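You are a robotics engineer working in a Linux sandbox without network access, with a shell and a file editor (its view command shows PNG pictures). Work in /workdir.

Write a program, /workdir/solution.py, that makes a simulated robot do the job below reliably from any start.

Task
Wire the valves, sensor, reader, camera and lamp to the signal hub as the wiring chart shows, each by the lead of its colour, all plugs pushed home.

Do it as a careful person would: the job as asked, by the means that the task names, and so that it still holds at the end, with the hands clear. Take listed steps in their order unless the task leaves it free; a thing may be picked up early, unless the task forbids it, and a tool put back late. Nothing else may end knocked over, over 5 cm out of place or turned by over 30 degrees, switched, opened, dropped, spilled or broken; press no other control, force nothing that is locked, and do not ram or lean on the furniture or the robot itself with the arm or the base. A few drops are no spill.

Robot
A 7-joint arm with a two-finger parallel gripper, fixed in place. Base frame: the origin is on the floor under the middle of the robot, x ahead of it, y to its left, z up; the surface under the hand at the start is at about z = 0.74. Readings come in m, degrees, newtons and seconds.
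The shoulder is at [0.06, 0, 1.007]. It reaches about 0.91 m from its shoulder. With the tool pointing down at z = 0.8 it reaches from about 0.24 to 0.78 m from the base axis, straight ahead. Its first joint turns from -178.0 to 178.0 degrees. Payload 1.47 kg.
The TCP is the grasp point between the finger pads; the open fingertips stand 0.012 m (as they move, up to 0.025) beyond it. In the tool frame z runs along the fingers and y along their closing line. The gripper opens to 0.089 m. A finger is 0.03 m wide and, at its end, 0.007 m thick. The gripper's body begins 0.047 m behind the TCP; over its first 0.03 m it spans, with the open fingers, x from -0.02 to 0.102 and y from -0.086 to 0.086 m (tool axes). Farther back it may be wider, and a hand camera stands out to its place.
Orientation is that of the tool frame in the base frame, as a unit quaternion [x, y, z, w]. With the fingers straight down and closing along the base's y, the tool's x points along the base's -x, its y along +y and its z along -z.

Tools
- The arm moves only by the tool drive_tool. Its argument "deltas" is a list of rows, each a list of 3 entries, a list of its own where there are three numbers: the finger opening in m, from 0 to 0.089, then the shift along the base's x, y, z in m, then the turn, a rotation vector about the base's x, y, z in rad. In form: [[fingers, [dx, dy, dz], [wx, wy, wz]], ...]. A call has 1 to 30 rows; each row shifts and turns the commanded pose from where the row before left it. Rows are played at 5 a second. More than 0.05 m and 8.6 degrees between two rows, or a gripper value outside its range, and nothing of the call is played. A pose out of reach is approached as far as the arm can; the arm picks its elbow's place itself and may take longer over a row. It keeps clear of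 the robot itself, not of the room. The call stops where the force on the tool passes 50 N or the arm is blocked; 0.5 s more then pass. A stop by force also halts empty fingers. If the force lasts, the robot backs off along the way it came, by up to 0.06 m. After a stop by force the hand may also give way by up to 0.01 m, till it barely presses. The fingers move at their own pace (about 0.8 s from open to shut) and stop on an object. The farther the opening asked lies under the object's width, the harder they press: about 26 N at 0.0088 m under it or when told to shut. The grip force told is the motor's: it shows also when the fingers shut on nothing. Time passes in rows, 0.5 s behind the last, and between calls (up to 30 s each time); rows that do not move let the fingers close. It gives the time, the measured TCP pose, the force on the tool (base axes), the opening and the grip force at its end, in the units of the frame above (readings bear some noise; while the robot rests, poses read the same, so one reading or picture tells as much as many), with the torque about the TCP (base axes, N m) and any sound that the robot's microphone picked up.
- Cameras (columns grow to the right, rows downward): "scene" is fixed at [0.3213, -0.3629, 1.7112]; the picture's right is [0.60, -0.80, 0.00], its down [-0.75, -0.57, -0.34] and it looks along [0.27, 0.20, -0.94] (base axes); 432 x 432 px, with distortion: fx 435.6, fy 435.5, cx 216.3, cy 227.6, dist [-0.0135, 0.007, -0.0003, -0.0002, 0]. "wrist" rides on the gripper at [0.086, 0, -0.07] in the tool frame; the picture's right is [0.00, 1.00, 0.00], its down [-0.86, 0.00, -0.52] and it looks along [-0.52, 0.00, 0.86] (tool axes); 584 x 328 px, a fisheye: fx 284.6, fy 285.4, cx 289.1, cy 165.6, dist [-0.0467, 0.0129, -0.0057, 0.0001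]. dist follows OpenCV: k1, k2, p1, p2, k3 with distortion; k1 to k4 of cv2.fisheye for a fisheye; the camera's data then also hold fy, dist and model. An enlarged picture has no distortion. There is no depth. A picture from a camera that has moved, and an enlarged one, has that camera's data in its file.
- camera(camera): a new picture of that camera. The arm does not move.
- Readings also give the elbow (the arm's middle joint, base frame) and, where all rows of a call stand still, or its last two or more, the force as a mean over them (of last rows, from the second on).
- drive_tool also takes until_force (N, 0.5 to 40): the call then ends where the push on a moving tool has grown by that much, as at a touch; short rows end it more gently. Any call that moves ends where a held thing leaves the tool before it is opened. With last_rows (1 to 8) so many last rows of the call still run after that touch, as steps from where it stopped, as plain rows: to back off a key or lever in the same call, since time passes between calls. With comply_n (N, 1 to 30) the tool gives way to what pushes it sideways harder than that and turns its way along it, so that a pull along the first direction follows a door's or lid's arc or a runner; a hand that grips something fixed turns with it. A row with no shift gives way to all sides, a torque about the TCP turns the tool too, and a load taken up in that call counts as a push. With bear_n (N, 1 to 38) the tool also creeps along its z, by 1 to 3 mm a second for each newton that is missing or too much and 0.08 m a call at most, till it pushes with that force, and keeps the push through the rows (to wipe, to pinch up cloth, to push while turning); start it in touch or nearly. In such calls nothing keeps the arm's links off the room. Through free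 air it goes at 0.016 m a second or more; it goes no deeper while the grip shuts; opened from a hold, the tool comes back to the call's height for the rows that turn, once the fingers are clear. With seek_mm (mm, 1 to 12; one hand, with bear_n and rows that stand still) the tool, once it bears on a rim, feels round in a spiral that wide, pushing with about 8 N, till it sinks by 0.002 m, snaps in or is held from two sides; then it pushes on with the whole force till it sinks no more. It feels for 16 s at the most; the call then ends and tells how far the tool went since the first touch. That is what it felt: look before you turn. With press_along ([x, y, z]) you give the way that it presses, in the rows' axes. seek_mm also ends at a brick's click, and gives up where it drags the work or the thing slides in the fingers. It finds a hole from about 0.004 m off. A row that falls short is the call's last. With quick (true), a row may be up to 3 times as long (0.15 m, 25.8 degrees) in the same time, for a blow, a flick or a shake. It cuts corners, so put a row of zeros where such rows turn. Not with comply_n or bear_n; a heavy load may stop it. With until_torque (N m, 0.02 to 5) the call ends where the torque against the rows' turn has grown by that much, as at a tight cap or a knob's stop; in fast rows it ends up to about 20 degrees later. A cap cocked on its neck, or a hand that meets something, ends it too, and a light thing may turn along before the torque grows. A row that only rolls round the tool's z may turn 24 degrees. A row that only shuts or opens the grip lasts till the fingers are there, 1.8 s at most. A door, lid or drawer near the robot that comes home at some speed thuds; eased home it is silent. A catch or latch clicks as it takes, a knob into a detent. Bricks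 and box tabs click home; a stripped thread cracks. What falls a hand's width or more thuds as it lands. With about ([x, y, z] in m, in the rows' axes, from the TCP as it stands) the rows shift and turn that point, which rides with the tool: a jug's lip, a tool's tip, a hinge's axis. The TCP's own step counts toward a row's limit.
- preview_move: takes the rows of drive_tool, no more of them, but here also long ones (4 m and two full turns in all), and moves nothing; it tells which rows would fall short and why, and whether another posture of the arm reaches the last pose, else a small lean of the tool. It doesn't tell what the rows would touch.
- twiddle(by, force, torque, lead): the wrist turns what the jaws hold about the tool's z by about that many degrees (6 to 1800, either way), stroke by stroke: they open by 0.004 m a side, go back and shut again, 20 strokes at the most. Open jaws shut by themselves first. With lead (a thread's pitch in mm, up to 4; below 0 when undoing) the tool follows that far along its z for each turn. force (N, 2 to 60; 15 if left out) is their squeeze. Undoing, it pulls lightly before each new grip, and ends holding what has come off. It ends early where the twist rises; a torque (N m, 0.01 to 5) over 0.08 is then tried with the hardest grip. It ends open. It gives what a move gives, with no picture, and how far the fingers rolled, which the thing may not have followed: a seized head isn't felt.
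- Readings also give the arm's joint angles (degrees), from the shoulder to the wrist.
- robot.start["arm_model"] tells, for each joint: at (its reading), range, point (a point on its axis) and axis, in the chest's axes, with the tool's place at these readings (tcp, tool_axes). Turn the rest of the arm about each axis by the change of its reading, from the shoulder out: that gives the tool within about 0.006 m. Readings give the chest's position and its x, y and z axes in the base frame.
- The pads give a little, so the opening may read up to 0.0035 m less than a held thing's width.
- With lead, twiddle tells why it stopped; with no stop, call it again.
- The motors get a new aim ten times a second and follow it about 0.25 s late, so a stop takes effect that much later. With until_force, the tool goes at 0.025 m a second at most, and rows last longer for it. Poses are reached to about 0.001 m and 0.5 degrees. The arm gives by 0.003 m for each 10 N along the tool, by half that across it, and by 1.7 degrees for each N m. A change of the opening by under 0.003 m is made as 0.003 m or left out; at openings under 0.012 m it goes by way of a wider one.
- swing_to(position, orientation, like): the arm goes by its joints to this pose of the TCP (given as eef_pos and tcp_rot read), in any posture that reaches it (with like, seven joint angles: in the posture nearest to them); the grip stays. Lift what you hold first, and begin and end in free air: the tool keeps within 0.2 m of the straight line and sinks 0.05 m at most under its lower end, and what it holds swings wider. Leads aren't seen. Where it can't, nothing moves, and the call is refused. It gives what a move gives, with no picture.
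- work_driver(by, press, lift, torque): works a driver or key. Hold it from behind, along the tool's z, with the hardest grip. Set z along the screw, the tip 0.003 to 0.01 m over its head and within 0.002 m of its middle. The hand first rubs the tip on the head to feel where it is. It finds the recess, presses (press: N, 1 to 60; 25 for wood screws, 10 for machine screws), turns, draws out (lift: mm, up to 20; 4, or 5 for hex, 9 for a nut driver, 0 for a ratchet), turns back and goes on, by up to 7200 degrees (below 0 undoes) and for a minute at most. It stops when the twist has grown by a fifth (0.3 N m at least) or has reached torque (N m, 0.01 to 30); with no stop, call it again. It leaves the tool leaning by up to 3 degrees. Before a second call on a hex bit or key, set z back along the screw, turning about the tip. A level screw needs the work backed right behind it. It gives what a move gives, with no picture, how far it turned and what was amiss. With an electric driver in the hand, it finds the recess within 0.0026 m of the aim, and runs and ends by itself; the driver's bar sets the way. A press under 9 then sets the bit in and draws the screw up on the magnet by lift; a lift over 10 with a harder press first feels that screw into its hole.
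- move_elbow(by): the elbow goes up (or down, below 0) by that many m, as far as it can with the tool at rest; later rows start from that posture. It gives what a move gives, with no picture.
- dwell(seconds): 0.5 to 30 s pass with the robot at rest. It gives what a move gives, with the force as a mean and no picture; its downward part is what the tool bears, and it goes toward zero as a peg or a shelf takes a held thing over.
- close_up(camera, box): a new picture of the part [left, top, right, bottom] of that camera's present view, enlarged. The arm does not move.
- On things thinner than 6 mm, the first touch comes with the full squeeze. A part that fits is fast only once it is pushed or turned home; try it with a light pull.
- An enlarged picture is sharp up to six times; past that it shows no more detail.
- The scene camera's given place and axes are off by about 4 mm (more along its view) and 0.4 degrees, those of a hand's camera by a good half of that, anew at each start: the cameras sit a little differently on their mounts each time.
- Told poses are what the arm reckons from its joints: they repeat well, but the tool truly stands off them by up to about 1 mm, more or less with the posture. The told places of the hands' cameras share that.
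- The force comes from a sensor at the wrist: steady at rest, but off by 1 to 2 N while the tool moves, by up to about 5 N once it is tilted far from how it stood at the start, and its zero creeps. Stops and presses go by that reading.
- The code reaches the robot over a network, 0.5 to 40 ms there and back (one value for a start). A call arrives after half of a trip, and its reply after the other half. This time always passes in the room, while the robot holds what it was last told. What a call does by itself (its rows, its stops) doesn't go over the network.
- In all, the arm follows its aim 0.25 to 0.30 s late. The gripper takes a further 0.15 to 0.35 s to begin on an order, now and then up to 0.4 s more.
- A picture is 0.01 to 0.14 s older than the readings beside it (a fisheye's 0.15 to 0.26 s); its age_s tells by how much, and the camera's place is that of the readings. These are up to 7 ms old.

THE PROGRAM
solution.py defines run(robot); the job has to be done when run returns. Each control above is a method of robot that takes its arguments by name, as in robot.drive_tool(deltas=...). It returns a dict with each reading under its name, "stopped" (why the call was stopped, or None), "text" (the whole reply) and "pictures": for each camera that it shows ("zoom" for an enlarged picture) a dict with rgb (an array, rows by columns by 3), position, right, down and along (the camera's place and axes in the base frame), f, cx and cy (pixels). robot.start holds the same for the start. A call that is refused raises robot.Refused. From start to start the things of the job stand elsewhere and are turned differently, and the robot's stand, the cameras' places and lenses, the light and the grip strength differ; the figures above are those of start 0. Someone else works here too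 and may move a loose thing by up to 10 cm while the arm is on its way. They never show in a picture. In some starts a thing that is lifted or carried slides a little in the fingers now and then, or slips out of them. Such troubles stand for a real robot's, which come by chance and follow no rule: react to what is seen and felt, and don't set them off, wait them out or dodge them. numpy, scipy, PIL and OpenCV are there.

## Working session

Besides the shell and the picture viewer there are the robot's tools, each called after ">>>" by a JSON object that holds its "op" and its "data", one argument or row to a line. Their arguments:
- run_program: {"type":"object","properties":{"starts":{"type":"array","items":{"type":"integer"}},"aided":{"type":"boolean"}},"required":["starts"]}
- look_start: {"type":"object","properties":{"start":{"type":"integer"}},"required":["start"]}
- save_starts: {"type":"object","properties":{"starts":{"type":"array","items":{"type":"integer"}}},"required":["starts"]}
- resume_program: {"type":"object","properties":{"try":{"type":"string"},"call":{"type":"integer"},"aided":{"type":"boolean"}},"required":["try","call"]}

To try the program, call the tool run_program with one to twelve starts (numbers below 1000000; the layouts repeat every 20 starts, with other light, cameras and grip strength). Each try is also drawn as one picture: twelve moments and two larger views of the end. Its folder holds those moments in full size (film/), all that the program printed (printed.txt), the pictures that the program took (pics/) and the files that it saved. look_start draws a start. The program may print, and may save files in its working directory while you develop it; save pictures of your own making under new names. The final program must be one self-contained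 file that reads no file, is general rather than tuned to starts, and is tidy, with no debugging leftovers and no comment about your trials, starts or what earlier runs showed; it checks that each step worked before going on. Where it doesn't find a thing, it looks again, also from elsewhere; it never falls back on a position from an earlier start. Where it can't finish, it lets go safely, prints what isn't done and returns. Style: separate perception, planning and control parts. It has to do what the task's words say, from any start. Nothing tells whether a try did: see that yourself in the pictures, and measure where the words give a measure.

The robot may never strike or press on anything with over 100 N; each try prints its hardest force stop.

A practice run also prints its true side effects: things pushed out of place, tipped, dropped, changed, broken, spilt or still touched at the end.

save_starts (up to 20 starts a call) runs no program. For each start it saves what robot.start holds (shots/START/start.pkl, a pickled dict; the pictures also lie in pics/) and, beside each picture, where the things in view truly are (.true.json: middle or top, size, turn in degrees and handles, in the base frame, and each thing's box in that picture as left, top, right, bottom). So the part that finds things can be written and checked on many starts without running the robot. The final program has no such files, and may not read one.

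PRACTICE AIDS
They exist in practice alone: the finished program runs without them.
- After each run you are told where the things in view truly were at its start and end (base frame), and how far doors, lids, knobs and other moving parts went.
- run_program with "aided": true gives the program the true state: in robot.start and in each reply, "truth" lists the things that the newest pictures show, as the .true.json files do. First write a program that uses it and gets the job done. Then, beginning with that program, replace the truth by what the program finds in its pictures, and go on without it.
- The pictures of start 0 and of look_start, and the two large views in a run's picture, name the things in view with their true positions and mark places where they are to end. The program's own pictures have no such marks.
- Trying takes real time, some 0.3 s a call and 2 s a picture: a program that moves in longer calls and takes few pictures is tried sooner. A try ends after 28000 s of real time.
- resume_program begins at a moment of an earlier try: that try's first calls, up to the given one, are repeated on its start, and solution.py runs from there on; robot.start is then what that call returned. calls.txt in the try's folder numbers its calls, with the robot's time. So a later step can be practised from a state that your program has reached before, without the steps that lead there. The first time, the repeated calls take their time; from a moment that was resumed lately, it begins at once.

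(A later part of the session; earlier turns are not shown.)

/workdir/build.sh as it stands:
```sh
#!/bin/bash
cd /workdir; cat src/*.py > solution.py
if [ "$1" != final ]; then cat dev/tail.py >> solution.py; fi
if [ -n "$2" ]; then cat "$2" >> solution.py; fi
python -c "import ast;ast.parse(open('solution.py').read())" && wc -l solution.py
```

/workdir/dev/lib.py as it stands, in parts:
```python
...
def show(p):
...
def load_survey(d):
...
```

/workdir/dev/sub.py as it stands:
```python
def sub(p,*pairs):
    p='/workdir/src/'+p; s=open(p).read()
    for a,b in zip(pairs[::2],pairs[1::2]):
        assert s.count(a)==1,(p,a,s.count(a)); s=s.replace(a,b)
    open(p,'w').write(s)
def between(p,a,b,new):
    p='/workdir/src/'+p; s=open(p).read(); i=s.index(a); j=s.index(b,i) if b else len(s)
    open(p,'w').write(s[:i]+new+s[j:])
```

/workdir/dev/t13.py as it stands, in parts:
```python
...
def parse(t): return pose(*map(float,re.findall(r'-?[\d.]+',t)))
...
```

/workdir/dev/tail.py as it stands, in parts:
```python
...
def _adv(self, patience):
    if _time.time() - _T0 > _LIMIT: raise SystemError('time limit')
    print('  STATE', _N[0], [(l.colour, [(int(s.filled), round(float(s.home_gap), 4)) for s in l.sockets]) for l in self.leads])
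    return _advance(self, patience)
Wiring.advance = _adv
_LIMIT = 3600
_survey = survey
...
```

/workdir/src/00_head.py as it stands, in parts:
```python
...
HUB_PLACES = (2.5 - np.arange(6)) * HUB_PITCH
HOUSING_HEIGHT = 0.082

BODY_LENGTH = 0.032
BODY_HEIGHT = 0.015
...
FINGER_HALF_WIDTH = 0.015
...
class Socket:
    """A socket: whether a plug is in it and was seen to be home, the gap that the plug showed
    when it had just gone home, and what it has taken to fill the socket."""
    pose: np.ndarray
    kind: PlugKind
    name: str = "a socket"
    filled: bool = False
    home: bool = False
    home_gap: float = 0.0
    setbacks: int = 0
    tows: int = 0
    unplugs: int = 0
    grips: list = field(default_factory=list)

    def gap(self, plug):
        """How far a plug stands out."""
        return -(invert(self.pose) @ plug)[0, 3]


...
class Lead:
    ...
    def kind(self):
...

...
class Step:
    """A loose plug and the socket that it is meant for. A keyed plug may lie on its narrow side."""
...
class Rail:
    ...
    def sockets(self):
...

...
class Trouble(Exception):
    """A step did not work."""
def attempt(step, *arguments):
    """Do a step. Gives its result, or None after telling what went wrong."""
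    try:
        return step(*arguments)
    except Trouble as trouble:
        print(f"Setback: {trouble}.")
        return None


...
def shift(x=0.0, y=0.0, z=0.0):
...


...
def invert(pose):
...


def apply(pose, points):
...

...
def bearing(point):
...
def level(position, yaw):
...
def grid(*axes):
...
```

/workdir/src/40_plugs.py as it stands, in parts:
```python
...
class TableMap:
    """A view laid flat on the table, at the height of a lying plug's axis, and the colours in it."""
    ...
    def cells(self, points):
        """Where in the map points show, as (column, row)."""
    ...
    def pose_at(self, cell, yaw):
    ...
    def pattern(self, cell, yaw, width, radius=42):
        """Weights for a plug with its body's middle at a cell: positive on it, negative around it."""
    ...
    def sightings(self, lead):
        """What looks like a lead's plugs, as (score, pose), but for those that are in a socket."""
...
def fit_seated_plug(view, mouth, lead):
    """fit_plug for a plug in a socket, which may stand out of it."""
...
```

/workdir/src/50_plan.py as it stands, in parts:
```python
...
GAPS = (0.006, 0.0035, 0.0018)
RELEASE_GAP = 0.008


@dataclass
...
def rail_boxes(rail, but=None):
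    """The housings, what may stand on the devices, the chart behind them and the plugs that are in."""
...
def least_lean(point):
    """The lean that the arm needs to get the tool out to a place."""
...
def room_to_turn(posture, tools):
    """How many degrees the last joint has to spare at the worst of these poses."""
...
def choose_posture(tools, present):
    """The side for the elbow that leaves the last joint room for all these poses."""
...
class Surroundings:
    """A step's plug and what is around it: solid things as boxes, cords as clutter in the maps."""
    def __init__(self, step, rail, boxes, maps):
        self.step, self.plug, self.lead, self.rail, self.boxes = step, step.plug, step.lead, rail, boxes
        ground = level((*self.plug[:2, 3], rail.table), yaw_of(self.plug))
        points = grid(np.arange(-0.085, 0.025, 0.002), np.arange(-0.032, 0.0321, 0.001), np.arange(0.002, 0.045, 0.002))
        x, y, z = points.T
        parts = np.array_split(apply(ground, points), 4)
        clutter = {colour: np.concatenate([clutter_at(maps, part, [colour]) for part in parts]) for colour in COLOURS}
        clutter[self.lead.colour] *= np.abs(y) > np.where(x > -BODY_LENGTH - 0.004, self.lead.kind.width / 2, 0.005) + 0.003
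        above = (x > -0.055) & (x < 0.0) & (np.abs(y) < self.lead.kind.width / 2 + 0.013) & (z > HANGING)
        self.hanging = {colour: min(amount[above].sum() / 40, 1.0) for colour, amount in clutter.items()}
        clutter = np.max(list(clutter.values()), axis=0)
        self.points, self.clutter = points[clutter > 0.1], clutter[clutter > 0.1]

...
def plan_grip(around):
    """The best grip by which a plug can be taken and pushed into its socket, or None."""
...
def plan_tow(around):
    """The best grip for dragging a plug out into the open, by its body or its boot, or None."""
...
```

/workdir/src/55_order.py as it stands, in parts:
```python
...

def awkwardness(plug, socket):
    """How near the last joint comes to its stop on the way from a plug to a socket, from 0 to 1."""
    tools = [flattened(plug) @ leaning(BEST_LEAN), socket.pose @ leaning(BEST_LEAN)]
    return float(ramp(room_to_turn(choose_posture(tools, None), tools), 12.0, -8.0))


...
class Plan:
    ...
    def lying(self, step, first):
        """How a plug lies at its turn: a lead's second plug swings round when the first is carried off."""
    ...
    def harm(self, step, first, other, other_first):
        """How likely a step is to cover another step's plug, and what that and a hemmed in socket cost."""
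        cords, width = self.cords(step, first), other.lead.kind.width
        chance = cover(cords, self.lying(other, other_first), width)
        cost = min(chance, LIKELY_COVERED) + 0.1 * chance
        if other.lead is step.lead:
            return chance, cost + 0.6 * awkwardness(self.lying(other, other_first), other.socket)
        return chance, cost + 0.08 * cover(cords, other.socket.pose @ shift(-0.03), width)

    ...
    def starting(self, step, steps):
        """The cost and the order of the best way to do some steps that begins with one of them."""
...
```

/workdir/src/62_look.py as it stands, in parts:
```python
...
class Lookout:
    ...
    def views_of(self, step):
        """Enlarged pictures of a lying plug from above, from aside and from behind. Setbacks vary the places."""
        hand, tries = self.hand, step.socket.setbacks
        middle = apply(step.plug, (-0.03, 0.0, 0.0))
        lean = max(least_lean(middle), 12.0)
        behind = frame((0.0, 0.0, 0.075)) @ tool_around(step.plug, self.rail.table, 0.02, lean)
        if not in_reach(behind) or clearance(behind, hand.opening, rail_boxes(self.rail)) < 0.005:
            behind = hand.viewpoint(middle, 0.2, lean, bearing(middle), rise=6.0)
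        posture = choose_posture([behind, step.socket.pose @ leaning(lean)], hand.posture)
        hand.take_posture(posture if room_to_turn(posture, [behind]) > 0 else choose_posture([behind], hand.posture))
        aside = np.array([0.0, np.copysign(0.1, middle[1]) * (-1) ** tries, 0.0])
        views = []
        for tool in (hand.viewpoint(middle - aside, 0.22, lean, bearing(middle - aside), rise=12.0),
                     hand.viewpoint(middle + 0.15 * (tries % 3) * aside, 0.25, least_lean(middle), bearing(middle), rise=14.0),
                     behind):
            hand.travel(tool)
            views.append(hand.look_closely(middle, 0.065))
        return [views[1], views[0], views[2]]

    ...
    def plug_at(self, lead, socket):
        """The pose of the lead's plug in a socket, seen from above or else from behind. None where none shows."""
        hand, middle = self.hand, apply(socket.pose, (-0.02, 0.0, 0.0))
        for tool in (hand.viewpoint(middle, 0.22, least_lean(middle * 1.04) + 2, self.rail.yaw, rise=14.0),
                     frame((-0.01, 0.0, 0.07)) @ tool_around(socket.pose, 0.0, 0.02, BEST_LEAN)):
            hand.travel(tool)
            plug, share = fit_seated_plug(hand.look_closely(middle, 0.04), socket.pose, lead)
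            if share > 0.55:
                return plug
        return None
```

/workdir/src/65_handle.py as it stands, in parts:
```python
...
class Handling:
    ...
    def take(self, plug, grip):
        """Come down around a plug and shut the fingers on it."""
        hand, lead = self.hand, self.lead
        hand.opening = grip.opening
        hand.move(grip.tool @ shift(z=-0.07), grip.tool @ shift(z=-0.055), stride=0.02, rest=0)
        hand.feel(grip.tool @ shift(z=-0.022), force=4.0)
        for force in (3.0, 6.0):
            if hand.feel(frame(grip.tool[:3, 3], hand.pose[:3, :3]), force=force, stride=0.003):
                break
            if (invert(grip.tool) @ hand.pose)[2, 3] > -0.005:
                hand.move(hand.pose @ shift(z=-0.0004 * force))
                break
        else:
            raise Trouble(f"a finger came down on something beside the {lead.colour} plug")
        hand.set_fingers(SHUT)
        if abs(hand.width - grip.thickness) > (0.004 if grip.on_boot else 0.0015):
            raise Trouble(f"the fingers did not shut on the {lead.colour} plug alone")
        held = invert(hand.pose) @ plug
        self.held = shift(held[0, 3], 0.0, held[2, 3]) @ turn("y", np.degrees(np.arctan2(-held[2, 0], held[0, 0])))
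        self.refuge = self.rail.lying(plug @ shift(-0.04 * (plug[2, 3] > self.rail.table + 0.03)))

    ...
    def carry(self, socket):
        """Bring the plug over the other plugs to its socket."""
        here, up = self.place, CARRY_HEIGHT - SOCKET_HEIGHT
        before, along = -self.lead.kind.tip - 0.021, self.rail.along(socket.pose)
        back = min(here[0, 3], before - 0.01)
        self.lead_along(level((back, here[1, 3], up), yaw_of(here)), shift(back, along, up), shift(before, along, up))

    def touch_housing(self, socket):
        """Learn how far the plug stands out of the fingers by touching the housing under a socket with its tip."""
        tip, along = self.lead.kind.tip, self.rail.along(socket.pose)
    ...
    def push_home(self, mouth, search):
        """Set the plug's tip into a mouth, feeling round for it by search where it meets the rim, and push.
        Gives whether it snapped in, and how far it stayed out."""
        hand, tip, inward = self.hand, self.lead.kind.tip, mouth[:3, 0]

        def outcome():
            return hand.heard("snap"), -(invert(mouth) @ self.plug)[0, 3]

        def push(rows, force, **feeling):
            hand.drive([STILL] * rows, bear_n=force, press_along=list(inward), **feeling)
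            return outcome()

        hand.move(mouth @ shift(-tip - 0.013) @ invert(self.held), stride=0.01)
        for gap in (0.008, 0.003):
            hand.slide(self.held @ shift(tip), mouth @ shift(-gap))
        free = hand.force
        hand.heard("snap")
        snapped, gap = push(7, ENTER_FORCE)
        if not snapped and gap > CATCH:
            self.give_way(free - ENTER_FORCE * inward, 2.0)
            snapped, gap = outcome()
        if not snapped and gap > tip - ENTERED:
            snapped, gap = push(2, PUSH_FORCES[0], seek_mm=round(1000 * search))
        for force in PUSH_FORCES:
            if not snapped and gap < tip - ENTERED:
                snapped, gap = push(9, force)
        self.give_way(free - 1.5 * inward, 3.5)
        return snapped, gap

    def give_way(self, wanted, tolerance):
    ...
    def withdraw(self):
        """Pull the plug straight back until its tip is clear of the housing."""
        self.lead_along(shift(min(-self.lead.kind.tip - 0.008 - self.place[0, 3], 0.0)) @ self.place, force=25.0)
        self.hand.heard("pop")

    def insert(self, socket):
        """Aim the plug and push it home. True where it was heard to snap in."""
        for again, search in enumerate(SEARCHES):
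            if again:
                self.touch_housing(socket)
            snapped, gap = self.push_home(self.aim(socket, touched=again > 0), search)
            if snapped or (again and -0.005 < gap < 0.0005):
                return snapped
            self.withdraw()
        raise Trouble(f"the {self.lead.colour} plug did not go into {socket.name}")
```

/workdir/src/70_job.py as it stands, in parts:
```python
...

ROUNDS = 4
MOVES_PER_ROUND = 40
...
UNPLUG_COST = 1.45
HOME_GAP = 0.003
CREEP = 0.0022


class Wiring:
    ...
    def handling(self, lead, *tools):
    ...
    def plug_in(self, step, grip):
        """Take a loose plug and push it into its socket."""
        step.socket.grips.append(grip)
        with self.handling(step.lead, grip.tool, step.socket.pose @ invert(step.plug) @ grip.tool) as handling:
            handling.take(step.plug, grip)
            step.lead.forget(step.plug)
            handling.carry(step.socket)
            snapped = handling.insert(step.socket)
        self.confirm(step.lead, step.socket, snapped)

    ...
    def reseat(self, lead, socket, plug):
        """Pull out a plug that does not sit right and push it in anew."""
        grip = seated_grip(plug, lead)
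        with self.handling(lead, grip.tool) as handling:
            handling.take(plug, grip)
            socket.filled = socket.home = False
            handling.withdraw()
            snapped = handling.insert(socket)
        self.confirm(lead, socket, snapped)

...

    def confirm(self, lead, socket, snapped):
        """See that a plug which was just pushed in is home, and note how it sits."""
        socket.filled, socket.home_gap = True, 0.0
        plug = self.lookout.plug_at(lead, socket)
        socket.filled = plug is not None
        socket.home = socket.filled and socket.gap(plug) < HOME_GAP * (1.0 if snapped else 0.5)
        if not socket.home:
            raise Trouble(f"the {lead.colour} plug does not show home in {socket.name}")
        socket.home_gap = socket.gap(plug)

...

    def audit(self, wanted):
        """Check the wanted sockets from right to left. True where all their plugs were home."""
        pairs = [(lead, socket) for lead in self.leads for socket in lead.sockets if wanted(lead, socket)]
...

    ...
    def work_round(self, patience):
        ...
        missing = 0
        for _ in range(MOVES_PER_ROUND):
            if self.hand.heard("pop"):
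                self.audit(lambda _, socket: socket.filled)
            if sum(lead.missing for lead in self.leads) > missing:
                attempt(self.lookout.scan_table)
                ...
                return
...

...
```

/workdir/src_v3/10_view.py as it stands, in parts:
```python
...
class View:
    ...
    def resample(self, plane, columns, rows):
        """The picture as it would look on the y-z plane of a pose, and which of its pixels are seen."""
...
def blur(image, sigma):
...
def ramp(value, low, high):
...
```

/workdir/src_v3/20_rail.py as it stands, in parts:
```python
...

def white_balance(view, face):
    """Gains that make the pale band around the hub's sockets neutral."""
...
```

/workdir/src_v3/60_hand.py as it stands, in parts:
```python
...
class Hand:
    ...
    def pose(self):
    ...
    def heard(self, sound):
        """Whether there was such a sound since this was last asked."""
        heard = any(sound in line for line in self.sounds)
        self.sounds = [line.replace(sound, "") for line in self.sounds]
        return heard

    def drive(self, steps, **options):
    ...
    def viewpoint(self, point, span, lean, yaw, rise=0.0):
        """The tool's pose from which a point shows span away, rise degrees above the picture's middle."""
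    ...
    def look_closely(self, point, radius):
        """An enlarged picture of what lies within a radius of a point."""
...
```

View /workdir/dev/a.png

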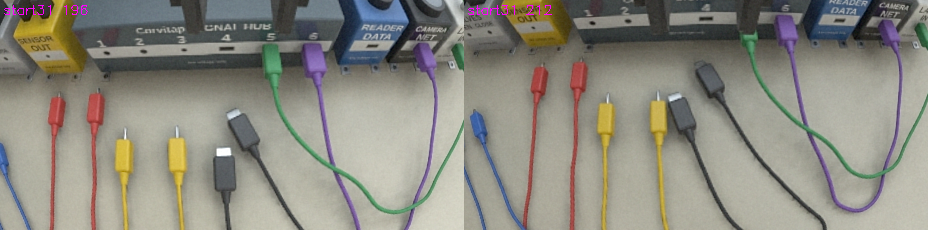

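```bash
cd /workdir && cp -r src src_v4 && cd dev && python - <<'E'
from sub import *
sub('00_head.py',
'HOUSING_HEIGHT = 0.082\n','HOUSING_HEIGHT = 0.082\nBAND_HEIGHT = 0.0183\n',
'''    """A socket: whether a plug is in it and was seen to be home, the gap that the plug showed
    when it had just gone home, and what it has taken to fill the socket."""''',
'''    """A socket: whether a plug is in it, whether that was seen to be home, and what it has taken to fill it."""''',
'    home_gap: float = 0.0\n','')
sub('20_rail.py',
'''def white_balance(view, face):''',
'''def measure_band(view, guess):
    """The pose of a mouth that a plug hides, from the edges of the pale band on both sides of the plug."""
    step = 0.00015
    up = np.arange(-0.014, 0.014, step)
    rgb, _ = view.resample(guess, np.outer((-1, 1), np.linspace(0.012, 0.023, 23)).ravel(), up)
    slope = np.median(np.gradient(blur(np.sqrt(rgb), 1.5), axis=0), axis=1)
    rows = round(BAND_HEIGHT / step)
    lower_edge = up[np.argmin((slope[:-rows] * slope[rows:]).sum(1))]
    return guess @ shift(z=lower_edge + BAND_HEIGHT / 2)


def white_balance(view, face):''')
sub('62_look.py',
'''            plug, share = fit_seated_plug(hand.look_closely(middle, 0.04), socket.pose, lead)
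            if share > 0.55:
                return plug
''','''            view = hand.look_closely(middle, 0.04)
            mouth = measure_band(view, socket.pose)
            plug, share = fit_seated_plug(view, mouth, lead)
            if share > 0.55:
                return socket.pose @ invert(mouth) @ plug
''')
sub('60_hand.py',
'''        """Whether there was such a sound since this was last asked."""
        heard = any(sound in line for line in self.sounds)
        self.sounds = [line.replace(sound, "") for line in self.sounds]
        return heard
''','''        return any(sound in line for line in self.sounds)

    def forget(self, sound):
        self.sounds = [line.replace(sound, "") for line in self.sounds]
''')
sub('65_handle.py',
'''        if abs(hand.width - grip.thickness) > (0.004 if grip.on_boot else 0.0015):''',
'''        if abs(hand.width - grip.thickness) > (0.004 if grip.on_boot else 0.00075):''',
'''shift(back, along, up), shift(before, along, up))
''','''shift(back, along, up), shift(before, along, up))
        if self.hand.heard("pop"):
            raise Trouble(f"the hand with the {self.lead.colour} plug caught a cord and pulled that cord's plug out")
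''',
'''        hand.heard("snap")
        snapped, gap = push(7''','''        hand.forget("snap")
        snapped, gap = push(7''',
'''        """Pull the plug straight back until its tip is clear of the housing."""
''','''        """Pull the plug straight back until its tip is clear of the housing. Its own pop is no news."""
        another_popped = self.hand.heard("pop")
''',
'''        self.hand.heard("pop")

    def insert''','''        if not another_popped:
            self.hand.forget("pop")

    def insert''',
'''        """Aim the plug and push it home. True where it was heard to snap in."""''','''        """Aim the plug and push it until it snaps in or is felt to be all the way in."""''',
'''                return snapped
''','''                return
''')
sub('70_job.py',
'ROUNDS = 4','ROUNDS = 5',
'HOME_GAP = 0.003\nCREEP = 0.0022\n','HOME_GAP = 0.001\n',
'''            snapped = handling.insert(step.socket)
        self.confirm(step.lead, step.socket, snapped)''','''            handling.insert(step.socket)
        self.confirm(step.lead, step.socket)''',
'''            snapped = handling.insert(socket)
        self.confirm(lead, socket, snapped)''','''            handling.insert(socket)
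        self.confirm(lead, socket)''',
'''            if self.hand.heard("pop"):
''','''            if self.hand.heard("pop"):
                self.hand.forget("pop")
''')
between('70_job.py','    def confirm(','    def audit(','''    def examine(self, lead, socket):
        """See whether there is a plug in a socket and whether it is home. Gives its pose, or None."""
        plug = self.lookout.plug_at(lead, socket)
        socket.filled = plug is not None
        socket.home = socket.filled and socket.gap(plug) < HOME_GAP
        return plug

    def confirm(self, lead, socket):
        """See that a plug which was just pushed in is home."""
        socket.filled = True
        self.examine(lead, socket)
        if not socket.home:
            raise Trouble(f"the {lead.colour} plug does not show home in {socket.name}")

    def check(self, lead, socket):
        """Put a socket's plug right if it has crept out. True where it was home."""
        plug = self.examine(lead, socket)
        if socket.filled and not socket.home:
            self.reseat(lead, socket, plug)
            return False
        return socket.home

''')
sub('55_order.py',
'''def awkwardness(plug, socket):
    """How near the last joint comes to its stop on the way from a plug to a socket, from 0 to 1."""''',
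'''def awkwardness(plug, socket):
    """How near the last joint comes to its stop on the way from a plug to a socket: 0 with room to spare."""''',
'''    return float(ramp(room_to_turn(choose_posture(tools, None), tools), 12.0, -8.0))''',
'''    return max(12.0 - room_to_turn(choose_posture(tools, None), tools), 0.0) / 20''',
'''0.6 * awkwardness(self.lying(other, other_first), other.socket)''','''0.6 * min(awkwardness(self.lying(other, other_first), other.socket), 1.0)''')
E
sed -i 's/\[(int(s.filled), round(float(s.home_gap), 4)) for s in l.sockets\]/"".join(str(int(s.filled) + int(s.home)) for s in l.sockets)/; s/    if _time.time() - _T0 > _LIMIT: raise/    if _N[0] > _LIMIT: raise/; s/^_LIMIT = 3600/_LIMIT = 1300/' tail.py; grep -n "_LIMIT\|STATE" tail.py; grep -n "heard\|home_gap\|CREEP" ../src/*.py; cat ../src/30_chart.py
```

```text
78:    if _N[0] > _LIMIT: raise SystemError('time limit')
79:    print('  STATE', _N[0], [(l.colour, "".join(str(int(s.filled) + int(s.home)) for s in l.sockets)) for l in self.leads])
82:_LIMIT = 1300
../src/60_hand.py:42:        """Use one of the robot's controls, and keep what was heard meanwhile."""
../src/60_hand.py:47:        self.sounds += [line for line in reply["text"].splitlines() if line.startswith("heard")]
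../src/60_hand.py:50:    def heard(self, sound):
../src/65_handle.py:99:        if self.hand.heard("pop"):
../src/65_handle.py:132:            return hand.heard("snap"), -(invert(mouth) @ self.plug)[0, 3]
../src/65_handle.py:166:        another_popped = self.hand.heard("pop")
../src/70_job.py:166:            if self.hand.heard("pop"):
# ======================================================================================
# Perception: the chart
# ======================================================================================

CHART_STEP = 0.0006
CHART_LEAN = 20.0
LABEL_STEP = 0.0004


def read_chart(view, rail):
    """The chart's rows as (colour, pictures of the words on the left, picture of the number on the right)."""
    plane = rail.pose @ shift(0.09, 0.0, 0.04) @ turn("y", CHART_LEAN)
    rgb, seen = view.resample(plane, np.arange(0.23, -0.23, -CHART_STEP), np.arange(0.28, -0.04, -CHART_STEP))
    paper = cv2.morphologyEx(blur(rgb.mean(-1), 1.0), cv2.MORPH_CLOSE, np.ones((41, 41), np.uint8))
    ink = np.clip(1 - rgb.min(-1) / (paper + 1), 0, 1) * seen
    labels, _ = ndimage.label(ink > 0.42)
    marks = [(columns.start, columns.stop, rows.start, rows.stop) for rows, columns in ndimage.find_objects(labels)]
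    solid = cv2.morphologyEx(np.uint8(labels > 0), cv2.MORPH_OPEN, disc(0.008 / CHART_STEP))
    hues = hue_likeness(rgb)
    rows = []
    for left, right, top, bottom in sorted(marks, key=lambda mark: mark[2]):
        blocks, count = ndimage.label(solid[top:bottom, left:right])
        if count != 2 or not 0.08 < (right - left) * CHART_STEP < 0.22 or (bottom - top) * CHART_STEP > 0.035:
            continue
        shares = {name: hues[name][top:bottom, left:right][blocks > 0].mean() for name in HUES}
        colour = max(shares, key=shares.get) if max(shares.values()) > 0.4 else "black"
        middle = top + np.nonzero(blocks)[0].mean()
        letters = [mark for mark in marks
                   if mark[2] < middle < mark[3] and 0.007 < (mark[3] - mark[2]) * CHART_STEP < 0.028]
        device = words_beside(letters, left, -1)
        hub = words_beside(letters, right, 1)
        if device and len(hub) == 2:
            rows.append((colour, [cut_out(ink, word) for word in device], cut_out(ink, hub[-1])))
    return rows


def words_beside(letters, edge, direction):
    """The boxes of the words that run on from a column, to the left (-1) or to the right (1)."""
    near, far = (0, 1) if direction > 0 else (1, 0)
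    words = []
    for letter in sorted(letters, key=lambda mark: direction * mark[near]):
        gap, height = direction * (letter[near] - edge), letter[3] - letter[2]
        if direction * (letter[far] - edge) <= 0:
            continue
        if words and gap > 1.2 * height:
            break
        if not words or gap > 0.36 * height:
            words.append([])
        words[-1].append(letter)
        edge = letter[far]
    return [(min(m[0] for m in word), max(m[1] for m in word), min(m[2] for m in word), max(m[3] for m in word))
            for word in words]


def cut_out(ink, box, margin=2):
    return ink[max(box[2] - margin, 0):box[3] + margin, max(box[0] - margin, 0):box[1] + margin]


def label_above(views, socket):
    """The lettering above a socket, from the view that shows it best."""
    view = max(views, key=lambda view: view.detail(socket.pose @ shift(z=0.024), 0.045, 0.017))
    rgb, _ = view.resample(socket.pose, np.arange(0.056, -0.056, -LABEL_STEP), np.arange(0.041, 0.007, -LABEL_STEP))
    return rgb.mean(-1)


def word_match(word, label, reach):
    """How well a word of the chart shows in a label, at most reach from its middle, light or dark."""
    best = 0.0
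    for height, squeeze in itertools.product(np.arange(0.008, 0.0145, 0.0008), np.arange(0.76, 1.3, 0.04)):
        rows = round(height / LABEL_STEP)
        columns = round(rows * squeeze * word.shape[1] / word.shape[0])
        if columns < label.shape[1]:
            pattern = cv2.resize(word, (columns, rows), interpolation=cv2.INTER_AREA)
            match = np.abs(cv2.matchTemplate(label, pattern, cv2.TM_CCOEFF_NORMED))
            offsets = np.abs(np.arange(match.shape[1]) - (match.shape[1] - 1) / 2) * LABEL_STEP
            best = max(best, match[:, offsets <= reach].max())
    return best


def match_chart(rows, rail, views):
    """The leads: each row's words and number are looked up in the lettering above the sockets."""
    labels = {socket: label_above(views, socket) for socket in rail.sockets}
    names = np.array([[np.mean([word_match(word, labels[socket], 0.026) for word in words])
                       for socket in rail.devices] for _, words, _ in rows])
    numbers = np.array([[word_match(number, labels[socket], 0.005) for socket in rail.hub] for _, _, number in rows])
    (_, devices), (_, ports) = (linear_sum_assignment(match, maximize=True) for match in (names, numbers))
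    leads = []
    for i, (colour, _, _) in enumerate(rows):
        device, port = rail.devices[devices[i]], rail.hub[ports[i]]
        if min(names[i, devices[i]], numbers[i, ports[i]]) < 0.45 or device.kind != port.kind:
            raise Trouble(f"the chart's {colour} row matches no pair of sockets")
        device.name = f"the {colour} lead's device"
        leads.append(Lead(colour, sorted([device, port], key=lambda socket: -rail.along(socket.pose))))
    return leads
```

```bash
cd /workdir/dev && python - <<'E'
from sub import *
sub('65_handle.py',
'''        if abs(hand.width - grip.thickness) > (0.004 if grip.on_boot else 0.00075):''',
'''        thinner, thicker = (0.004, 0.004) if grip.on_boot else (0.0015, 0.00075)
        if not -thinner < hand.width - grip.thickness < thicker:''')
E
cat > t32.py <<'E'
from lib import *
import re
ims=[]
for d in sorted(glob.glob('/workdir/runs/01[0-7]_start*')):
    try: rail,leads,V,s=load_survey(d)
    except Exception: continue
    k=0
    for l in open(d+'/printed.txt'):
        if l.startswith('> plug_at'): k=0
        m=re.match(r'  fit_seated_plug\[pic(\d+), \(([\d.]+),(-?[\d.]+),.*, (\w+)\] = \[\(([\d.]+),.*, ([\d.]+)\]',l)
        if m:
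            k+=1
            if k==2:
                lead=leads[m[4]]; sock=min(lead.sockets,key=lambda s:abs(s.pose[1,3]*1e3-float(m[3]))); v=V(int(m[1]))
                mouth=measure_band(v,sock.pose); p,sh=fit_seated_plug(v,mouth,lead)
                print(d[-11:],m[1],m[4],'old',round(float(m[2])-float(m[5]),1),m[6],'band',round((mouth[2,3]-sock.pose[2,3])*1e3,1),'gap',round(-(invert(mouth)@p)[0,3]*1e3,1),round(sh,2))
                ims.append(f'{d.split("/")[-1]}:{m[1]}')
print(' '.join(ims))
E
python t32.py | tail -30
```

```text
013_start18 519 black old 3.5 0.2446 band -0.3 gap 8.5 0.22
013_start18 683 black old 3.2 0.2881 band 0.1 gap 8.4 0.23
013_start18 758 purple old 1.5 0.0211 band -0.2 gap 1.4 0.02
013_start18:519 013_start18:683 013_start18:758
```

```bash
cd /workdir && ./build.sh final && python - <<'E'
import ast,re,collections
s=open('solution.py').read(); t=ast.parse(s)
names=[]
for n in ast.walk(t):
    if isinstance(n,(ast.FunctionDef,ast.ClassDef)): names.append(n.name)
for n in t.body:
    if isinstance(n,ast.Assign): names+=[x.id for x in ast.walk(n.targets[0]) if isinstance(x,ast.Name)]
    if isinstance(n,(ast.Import,ast.ImportFrom)): names+=[a.asname or a.name for a in n.names]
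print('unused',[n for n in set(names) if len(re.findall(r'\b'+n+r'\b',s))<2])
for f in ast.walk(t):
    if isinstance(f,ast.FunctionDef):
        st={x.id for x in ast.walk(f) if isinstance(x,ast.Name) and isinstance(x.ctx,ast.Store)}|{a.arg for a in f.args.args}
        ld={x.id for x in ast.walk(f) if isinstance(x,ast.Name) and isinstance(x.ctx,ast.Load)}
        u=st-ld-{'_','self'}
        if u: print(f.name,u)
import builtins
glob={n for n in names}|set(dir(builtins))
for f in ast.walk(t):
    if isinstance(f,ast.FunctionDef):
        pass
alln={x.id for x in ast.walk(t) if isinstance(x,ast.Name) and isinstance(x.ctx,ast.Store)}|{a.arg for x in ast.walk(t) if isinstance(x,ast.arguments) for a in x.args+([x.vararg] if x.vararg else [])+([x.kwarg] if x.kwarg else [])+x.kwonlyargs}|{x.name for x in ast.walk(t) if isinstance(x,ast.ExceptHandler)}
print('undefined',{x.id for x in ast.walk(t) if isinstance(x,ast.Name)}-alln-glob)
for i,l in enumerate(s.split('\n'),1):
    if len(l)>120: print(i,len(l),l)
E
```

```text
1915 solution.py
unused ['__enter__', '__exit__']
undefined set()
701 121             scores = np.array([cv2.matchTemplate(patch, self.pattern(middle, yaw, width), cv2.TM_CCORR) for yaw in yaws])
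719 122         seated = [self.pose_at(self.cells(apply(socket.pose, (-BODY_LENGTH / 2, 0.0, 0.0))), 0.0) @ shift(BODY_LENGTH / 2)
997 124         clutter[self.lead.colour] *= np.abs(y) > np.where(x > -BODY_LENGTH - 0.004, self.lead.kind.width / 2, 0.005) + 0.003
1007 121         swept = (np.abs(x + back + z * np.tan(np.radians(lean))) < FINGER_HALF_WIDTH + 0.002) & (y > -right) & (y < left)
1145 123         self.cost, self.steps = min((self.starting(step, frozenset(steps)) for step in steps), key=urge, default=(0.0, ()))
1494 127                      hand.viewpoint(middle + 0.15 * (tries % 3) * aside, 0.25, least_lean(middle), bearing(middle), rise=14.0),
1913 128         missing = [f"the {lead.colour} plug into {socket.name}" for lead in leads for socket in lead.sockets if not socket.home]
```

```bash
cd /workdir/dev && python - <<'E'
from sub import *
sub('00_head.py',
'''    """Do a step. Gives its result, or None after telling what went wrong."""
    try:
        return step(*arguments)
    except Trouble as trouble:''','''    """Do a step. Gives its result, or None after telling what went wrong; a fit may also fail on an odd picture."""
    try:
        return step(*arguments)
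    except (Trouble, ValueError, cv2.error) as trouble:''')
sub('40_plugs.py',
'''            scores = np.array([cv2.matchTemplate(patch, self.pattern(middle, yaw, width), cv2.TM_CCORR) for yaw in yaws])
''','''            patterns = (self.pattern(middle, yaw, width) for yaw in yaws)
            scores = np.array([cv2.matchTemplate(patch, pattern, cv2.TM_CCORR) for pattern in patterns])
''',
'''        seated = [self.pose_at(self.cells(apply(socket.pose, (-BODY_LENGTH / 2, 0.0, 0.0))), 0.0) @ shift(BODY_LENGTH / 2)
                  for socket in lead.sockets if socket.filled]
''','''        middles = [apply(socket.pose, (-BODY_LENGTH / 2, 0.0, 0.0)) for socket in lead.sockets if socket.filled]
        seated = [self.pose_at(self.cells(middle), 0.0) @ shift(BODY_LENGTH / 2) for middle in middles]
''')
sub('50_plan.py',
'''        points = grid(np.arange(-0.085, 0.025, 0.002), np.arange(-0.032, 0.0321, 0.001), np.arange(0.002, 0.045, 0.002))
''','''        points = grid(*(np.arange(*span) for span in SEARCHED_SPACE))
''',
'''RELEASE_GAP = 0.008
''','''RELEASE_GAP = 0.008
SEARCHED_SPACE = ((-0.085, 0.025, 0.002), (-0.032, 0.0321, 0.001), (0.002, 0.045, 0.002))
''',
'''        clutter[self.lead.colour] *= np.abs(y) > np.where(x > -BODY_LENGTH - 0.004, self.lead.kind.width / 2, 0.005) + 0.003
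''','''        own_half_width = np.where(x > -BODY_LENGTH - 0.004, self.lead.kind.width / 2, 0.005)
        clutter[self.lead.colour] *= np.abs(y) > own_half_width + 0.003
''',
'''        swept = (np.abs(x + back + z * np.tan(np.radians(lean))) < FINGER_HALF_WIDTH + 0.002) & (y > -right) & (y < left)
''','''        off_middle = np.abs(x + back + z * np.tan(np.radians(lean)))
        swept = (off_middle < FINGER_HALF_WIDTH + 0.002) & (y > -right) & (y < left)
''')
sub('55_order.py',
'''        self.cost, self.steps = min((self.starting(step, frozenset(steps)) for step in steps), key=urge, default=(0.0, ()))
''','''        options = [self.starting(step, frozenset(steps)) for step in steps]
        self.cost, self.steps = min(options, key=urge, default=(0.0, ()))
''')
sub('62_look.py',
'''        views = []
        for tool in (hand.viewpoint(middle - aside, 0.22, lean, bearing(middle - aside), rise=12.0),
                     hand.viewpoint(middle + 0.15 * (tries % 3) * aside, 0.25, least_lean(middle), bearing(middle), rise=14.0),
                     behind):
''','''        beside = hand.viewpoint(middle - aside, 0.22, lean, bearing(middle - aside), rise=12.0)
        above = hand.viewpoint(middle + 0.15 * (tries % 3) * aside, 0.25, least_lean(middle), bearing(middle), 14.0)
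        views = []
        for tool in (beside, above, behind):
''')
sub('70_job.py',
'''        missing = [f"the {lead.colour} plug into {socket.name}" for lead in leads for socket in lead.sockets if not socket.home]
''','''        missing = [f"the {lead.colour} plug into {socket.name}"
                   for lead in leads for socket in lead.sockets if not socket.home]
''')
E
cd /workdir && ./build.sh dev && awk 'length>120' src/*.py; cat dev/sim.py | head -40
```

```text
2021 solution.py
from lib import *
KIND=dict(red=0,blue=0,green=0,yellow=1,black=2,purple=3)
SOCK=dict(red=(.297,.06),blue=(.253,.10),yellow=(.178,.02),black=(-.02,-.17),purple=(-.10,-.238),green=(-.06,-.306))
class Map:
    def __init__(s,rail,leads): s.rail=rail; s.leads=leads
def clutter_at(maps,points,colours,unseen=0):
    out=np.zeros(len(points))
    for l in maps[0].leads:
        if l.colour in colours:
            for p in l.last_seen:
                x,y,_=apply(invert(p),points).T; out=np.maximum(out,((x<0)&(x>-.2)&(abs(y)<np.where(x>-.032,.009,.002))))
    return out
import lib; lib.clutter_at=clutter_at
L=pickle.load(open('layouts.pkl','rb')); tot=0
for k,(hub,plugs) in L.items():
    if len(sys.argv)>1 and k%2!=int(sys.argv[1]): continue
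    leads=[]
    for c,ps in plugs.items():
        so=[Socket(level((.709,hub+o,.78),0),PLUG_KINDS[KIND[c]],'H' if abs(o)<.11 else 'D') for o in SOCK[c]]; leads.append(Lead(c,so,[level((*p[:2,3],.7475),yaw_of(p)) for p in ps]))
    ss=[s for l in leads for s in l.sockets]; rail=Rail(level((.709,hub,.78),0),[s for s in ss if s.name=='H'],[s for s in ss if s.name=='D'])
    nm=lambda s:dict(red='r',blue='b',yellow='y',black='k',purple='p',green='g')[s.lead.colour]+s.socket.name
    hand=level((.6,hub+.2,.9),0); out=''; t=time.time(); risk=0
    while any(l.open_sockets for l in leads):
        plan=Plan(steps_of(leads,rail),hand); st=plan.steps[0]; v=plan.threatened()
        if v:
            boxes=rail_boxes(rail)+[b for s in plan.steps if s is not v for b in plug_boxes(s.plug,s.lead.kind.width)]
            g=Grip(tool_around(v.plug,.742,.02,14),.027,.015,0); cords=plan.next_cords()+list(present_cords(leads).values())
            spot=plan_spot(v,[s for s in plan.steps if s is not v],g,cords,boxes,Map(rail,leads),choose_posture([g.tool],None)); v.socket.tows+=1; tot+=1
            d=(spot[:2,3]-v.plug[:2,3])*1e3; out+=f' TOW({nm(v)} {d[0]:.0f},{d[1]:.0f})'; v.lead.forget(v.plug); v.lead.note([spot]); continue
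        c=cover(present_cords(leads).values(),st.plug,st.lead.kind.width); a=awkwardness(st.plug,st.socket); risk+=c
        out+=' '+nm(st)+(f'[{c:.2f}]' if c>.12 else '')+(f'<{a:.1f}>' if a>.3 else '')
        st.socket.filled=True; st.lead.last_seen=[plan.lying(plan.mates[st],False)] if st in plan.mates else []; hand=st.socket.pose
    print(k,f'r{risk:.1f}',out)
print('tows',tot,time.time()-t)
```

```bash
cd /workdir/dev && cat > t33.py <<'E'
from lib import *
d='/workdir/runs/017_start32'; rail,leads,V,s=load_survey(d); lead=leads['purple']
maps=[TableMap(V(n),rail) for n in (151,149,153)]
lead.sockets[1].filled=True
print([(round(float(a),2),show(p)) for a,p in maps[0].sightings(lead)])
plug=level((.6639,-.2184,.7463),15.8); ar=Surroundings(Step(lead,plug,lead.sockets[0]),rail,rail_boxes(rail),maps)
print(plan_grip(ar).cost, plan_tow(ar).cost)
E
python t33.py; python sim.py 0 | tail -4
```

```text
[(0.96, '(664.1,-220.7,746.3 y12.0 p0.0 r0.0)')]
0.39541095 0.1
14 r0.1  yH rH gD TOW(gH -27,-48) pD kD pH kH TOW(rD 28,48) yD bH rD bD gH
16 r0.1  kH yH pH gD pD kD gH TOW(rD 17,42) TOW(rH -81,54) yD bH rH rD bD
18 r0.4  TOW(kD 49,0) pH gD pD kD gH[0.19] kH yH rH yD bH bD rD[0.22]
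tows 19 11.22823452949524
```

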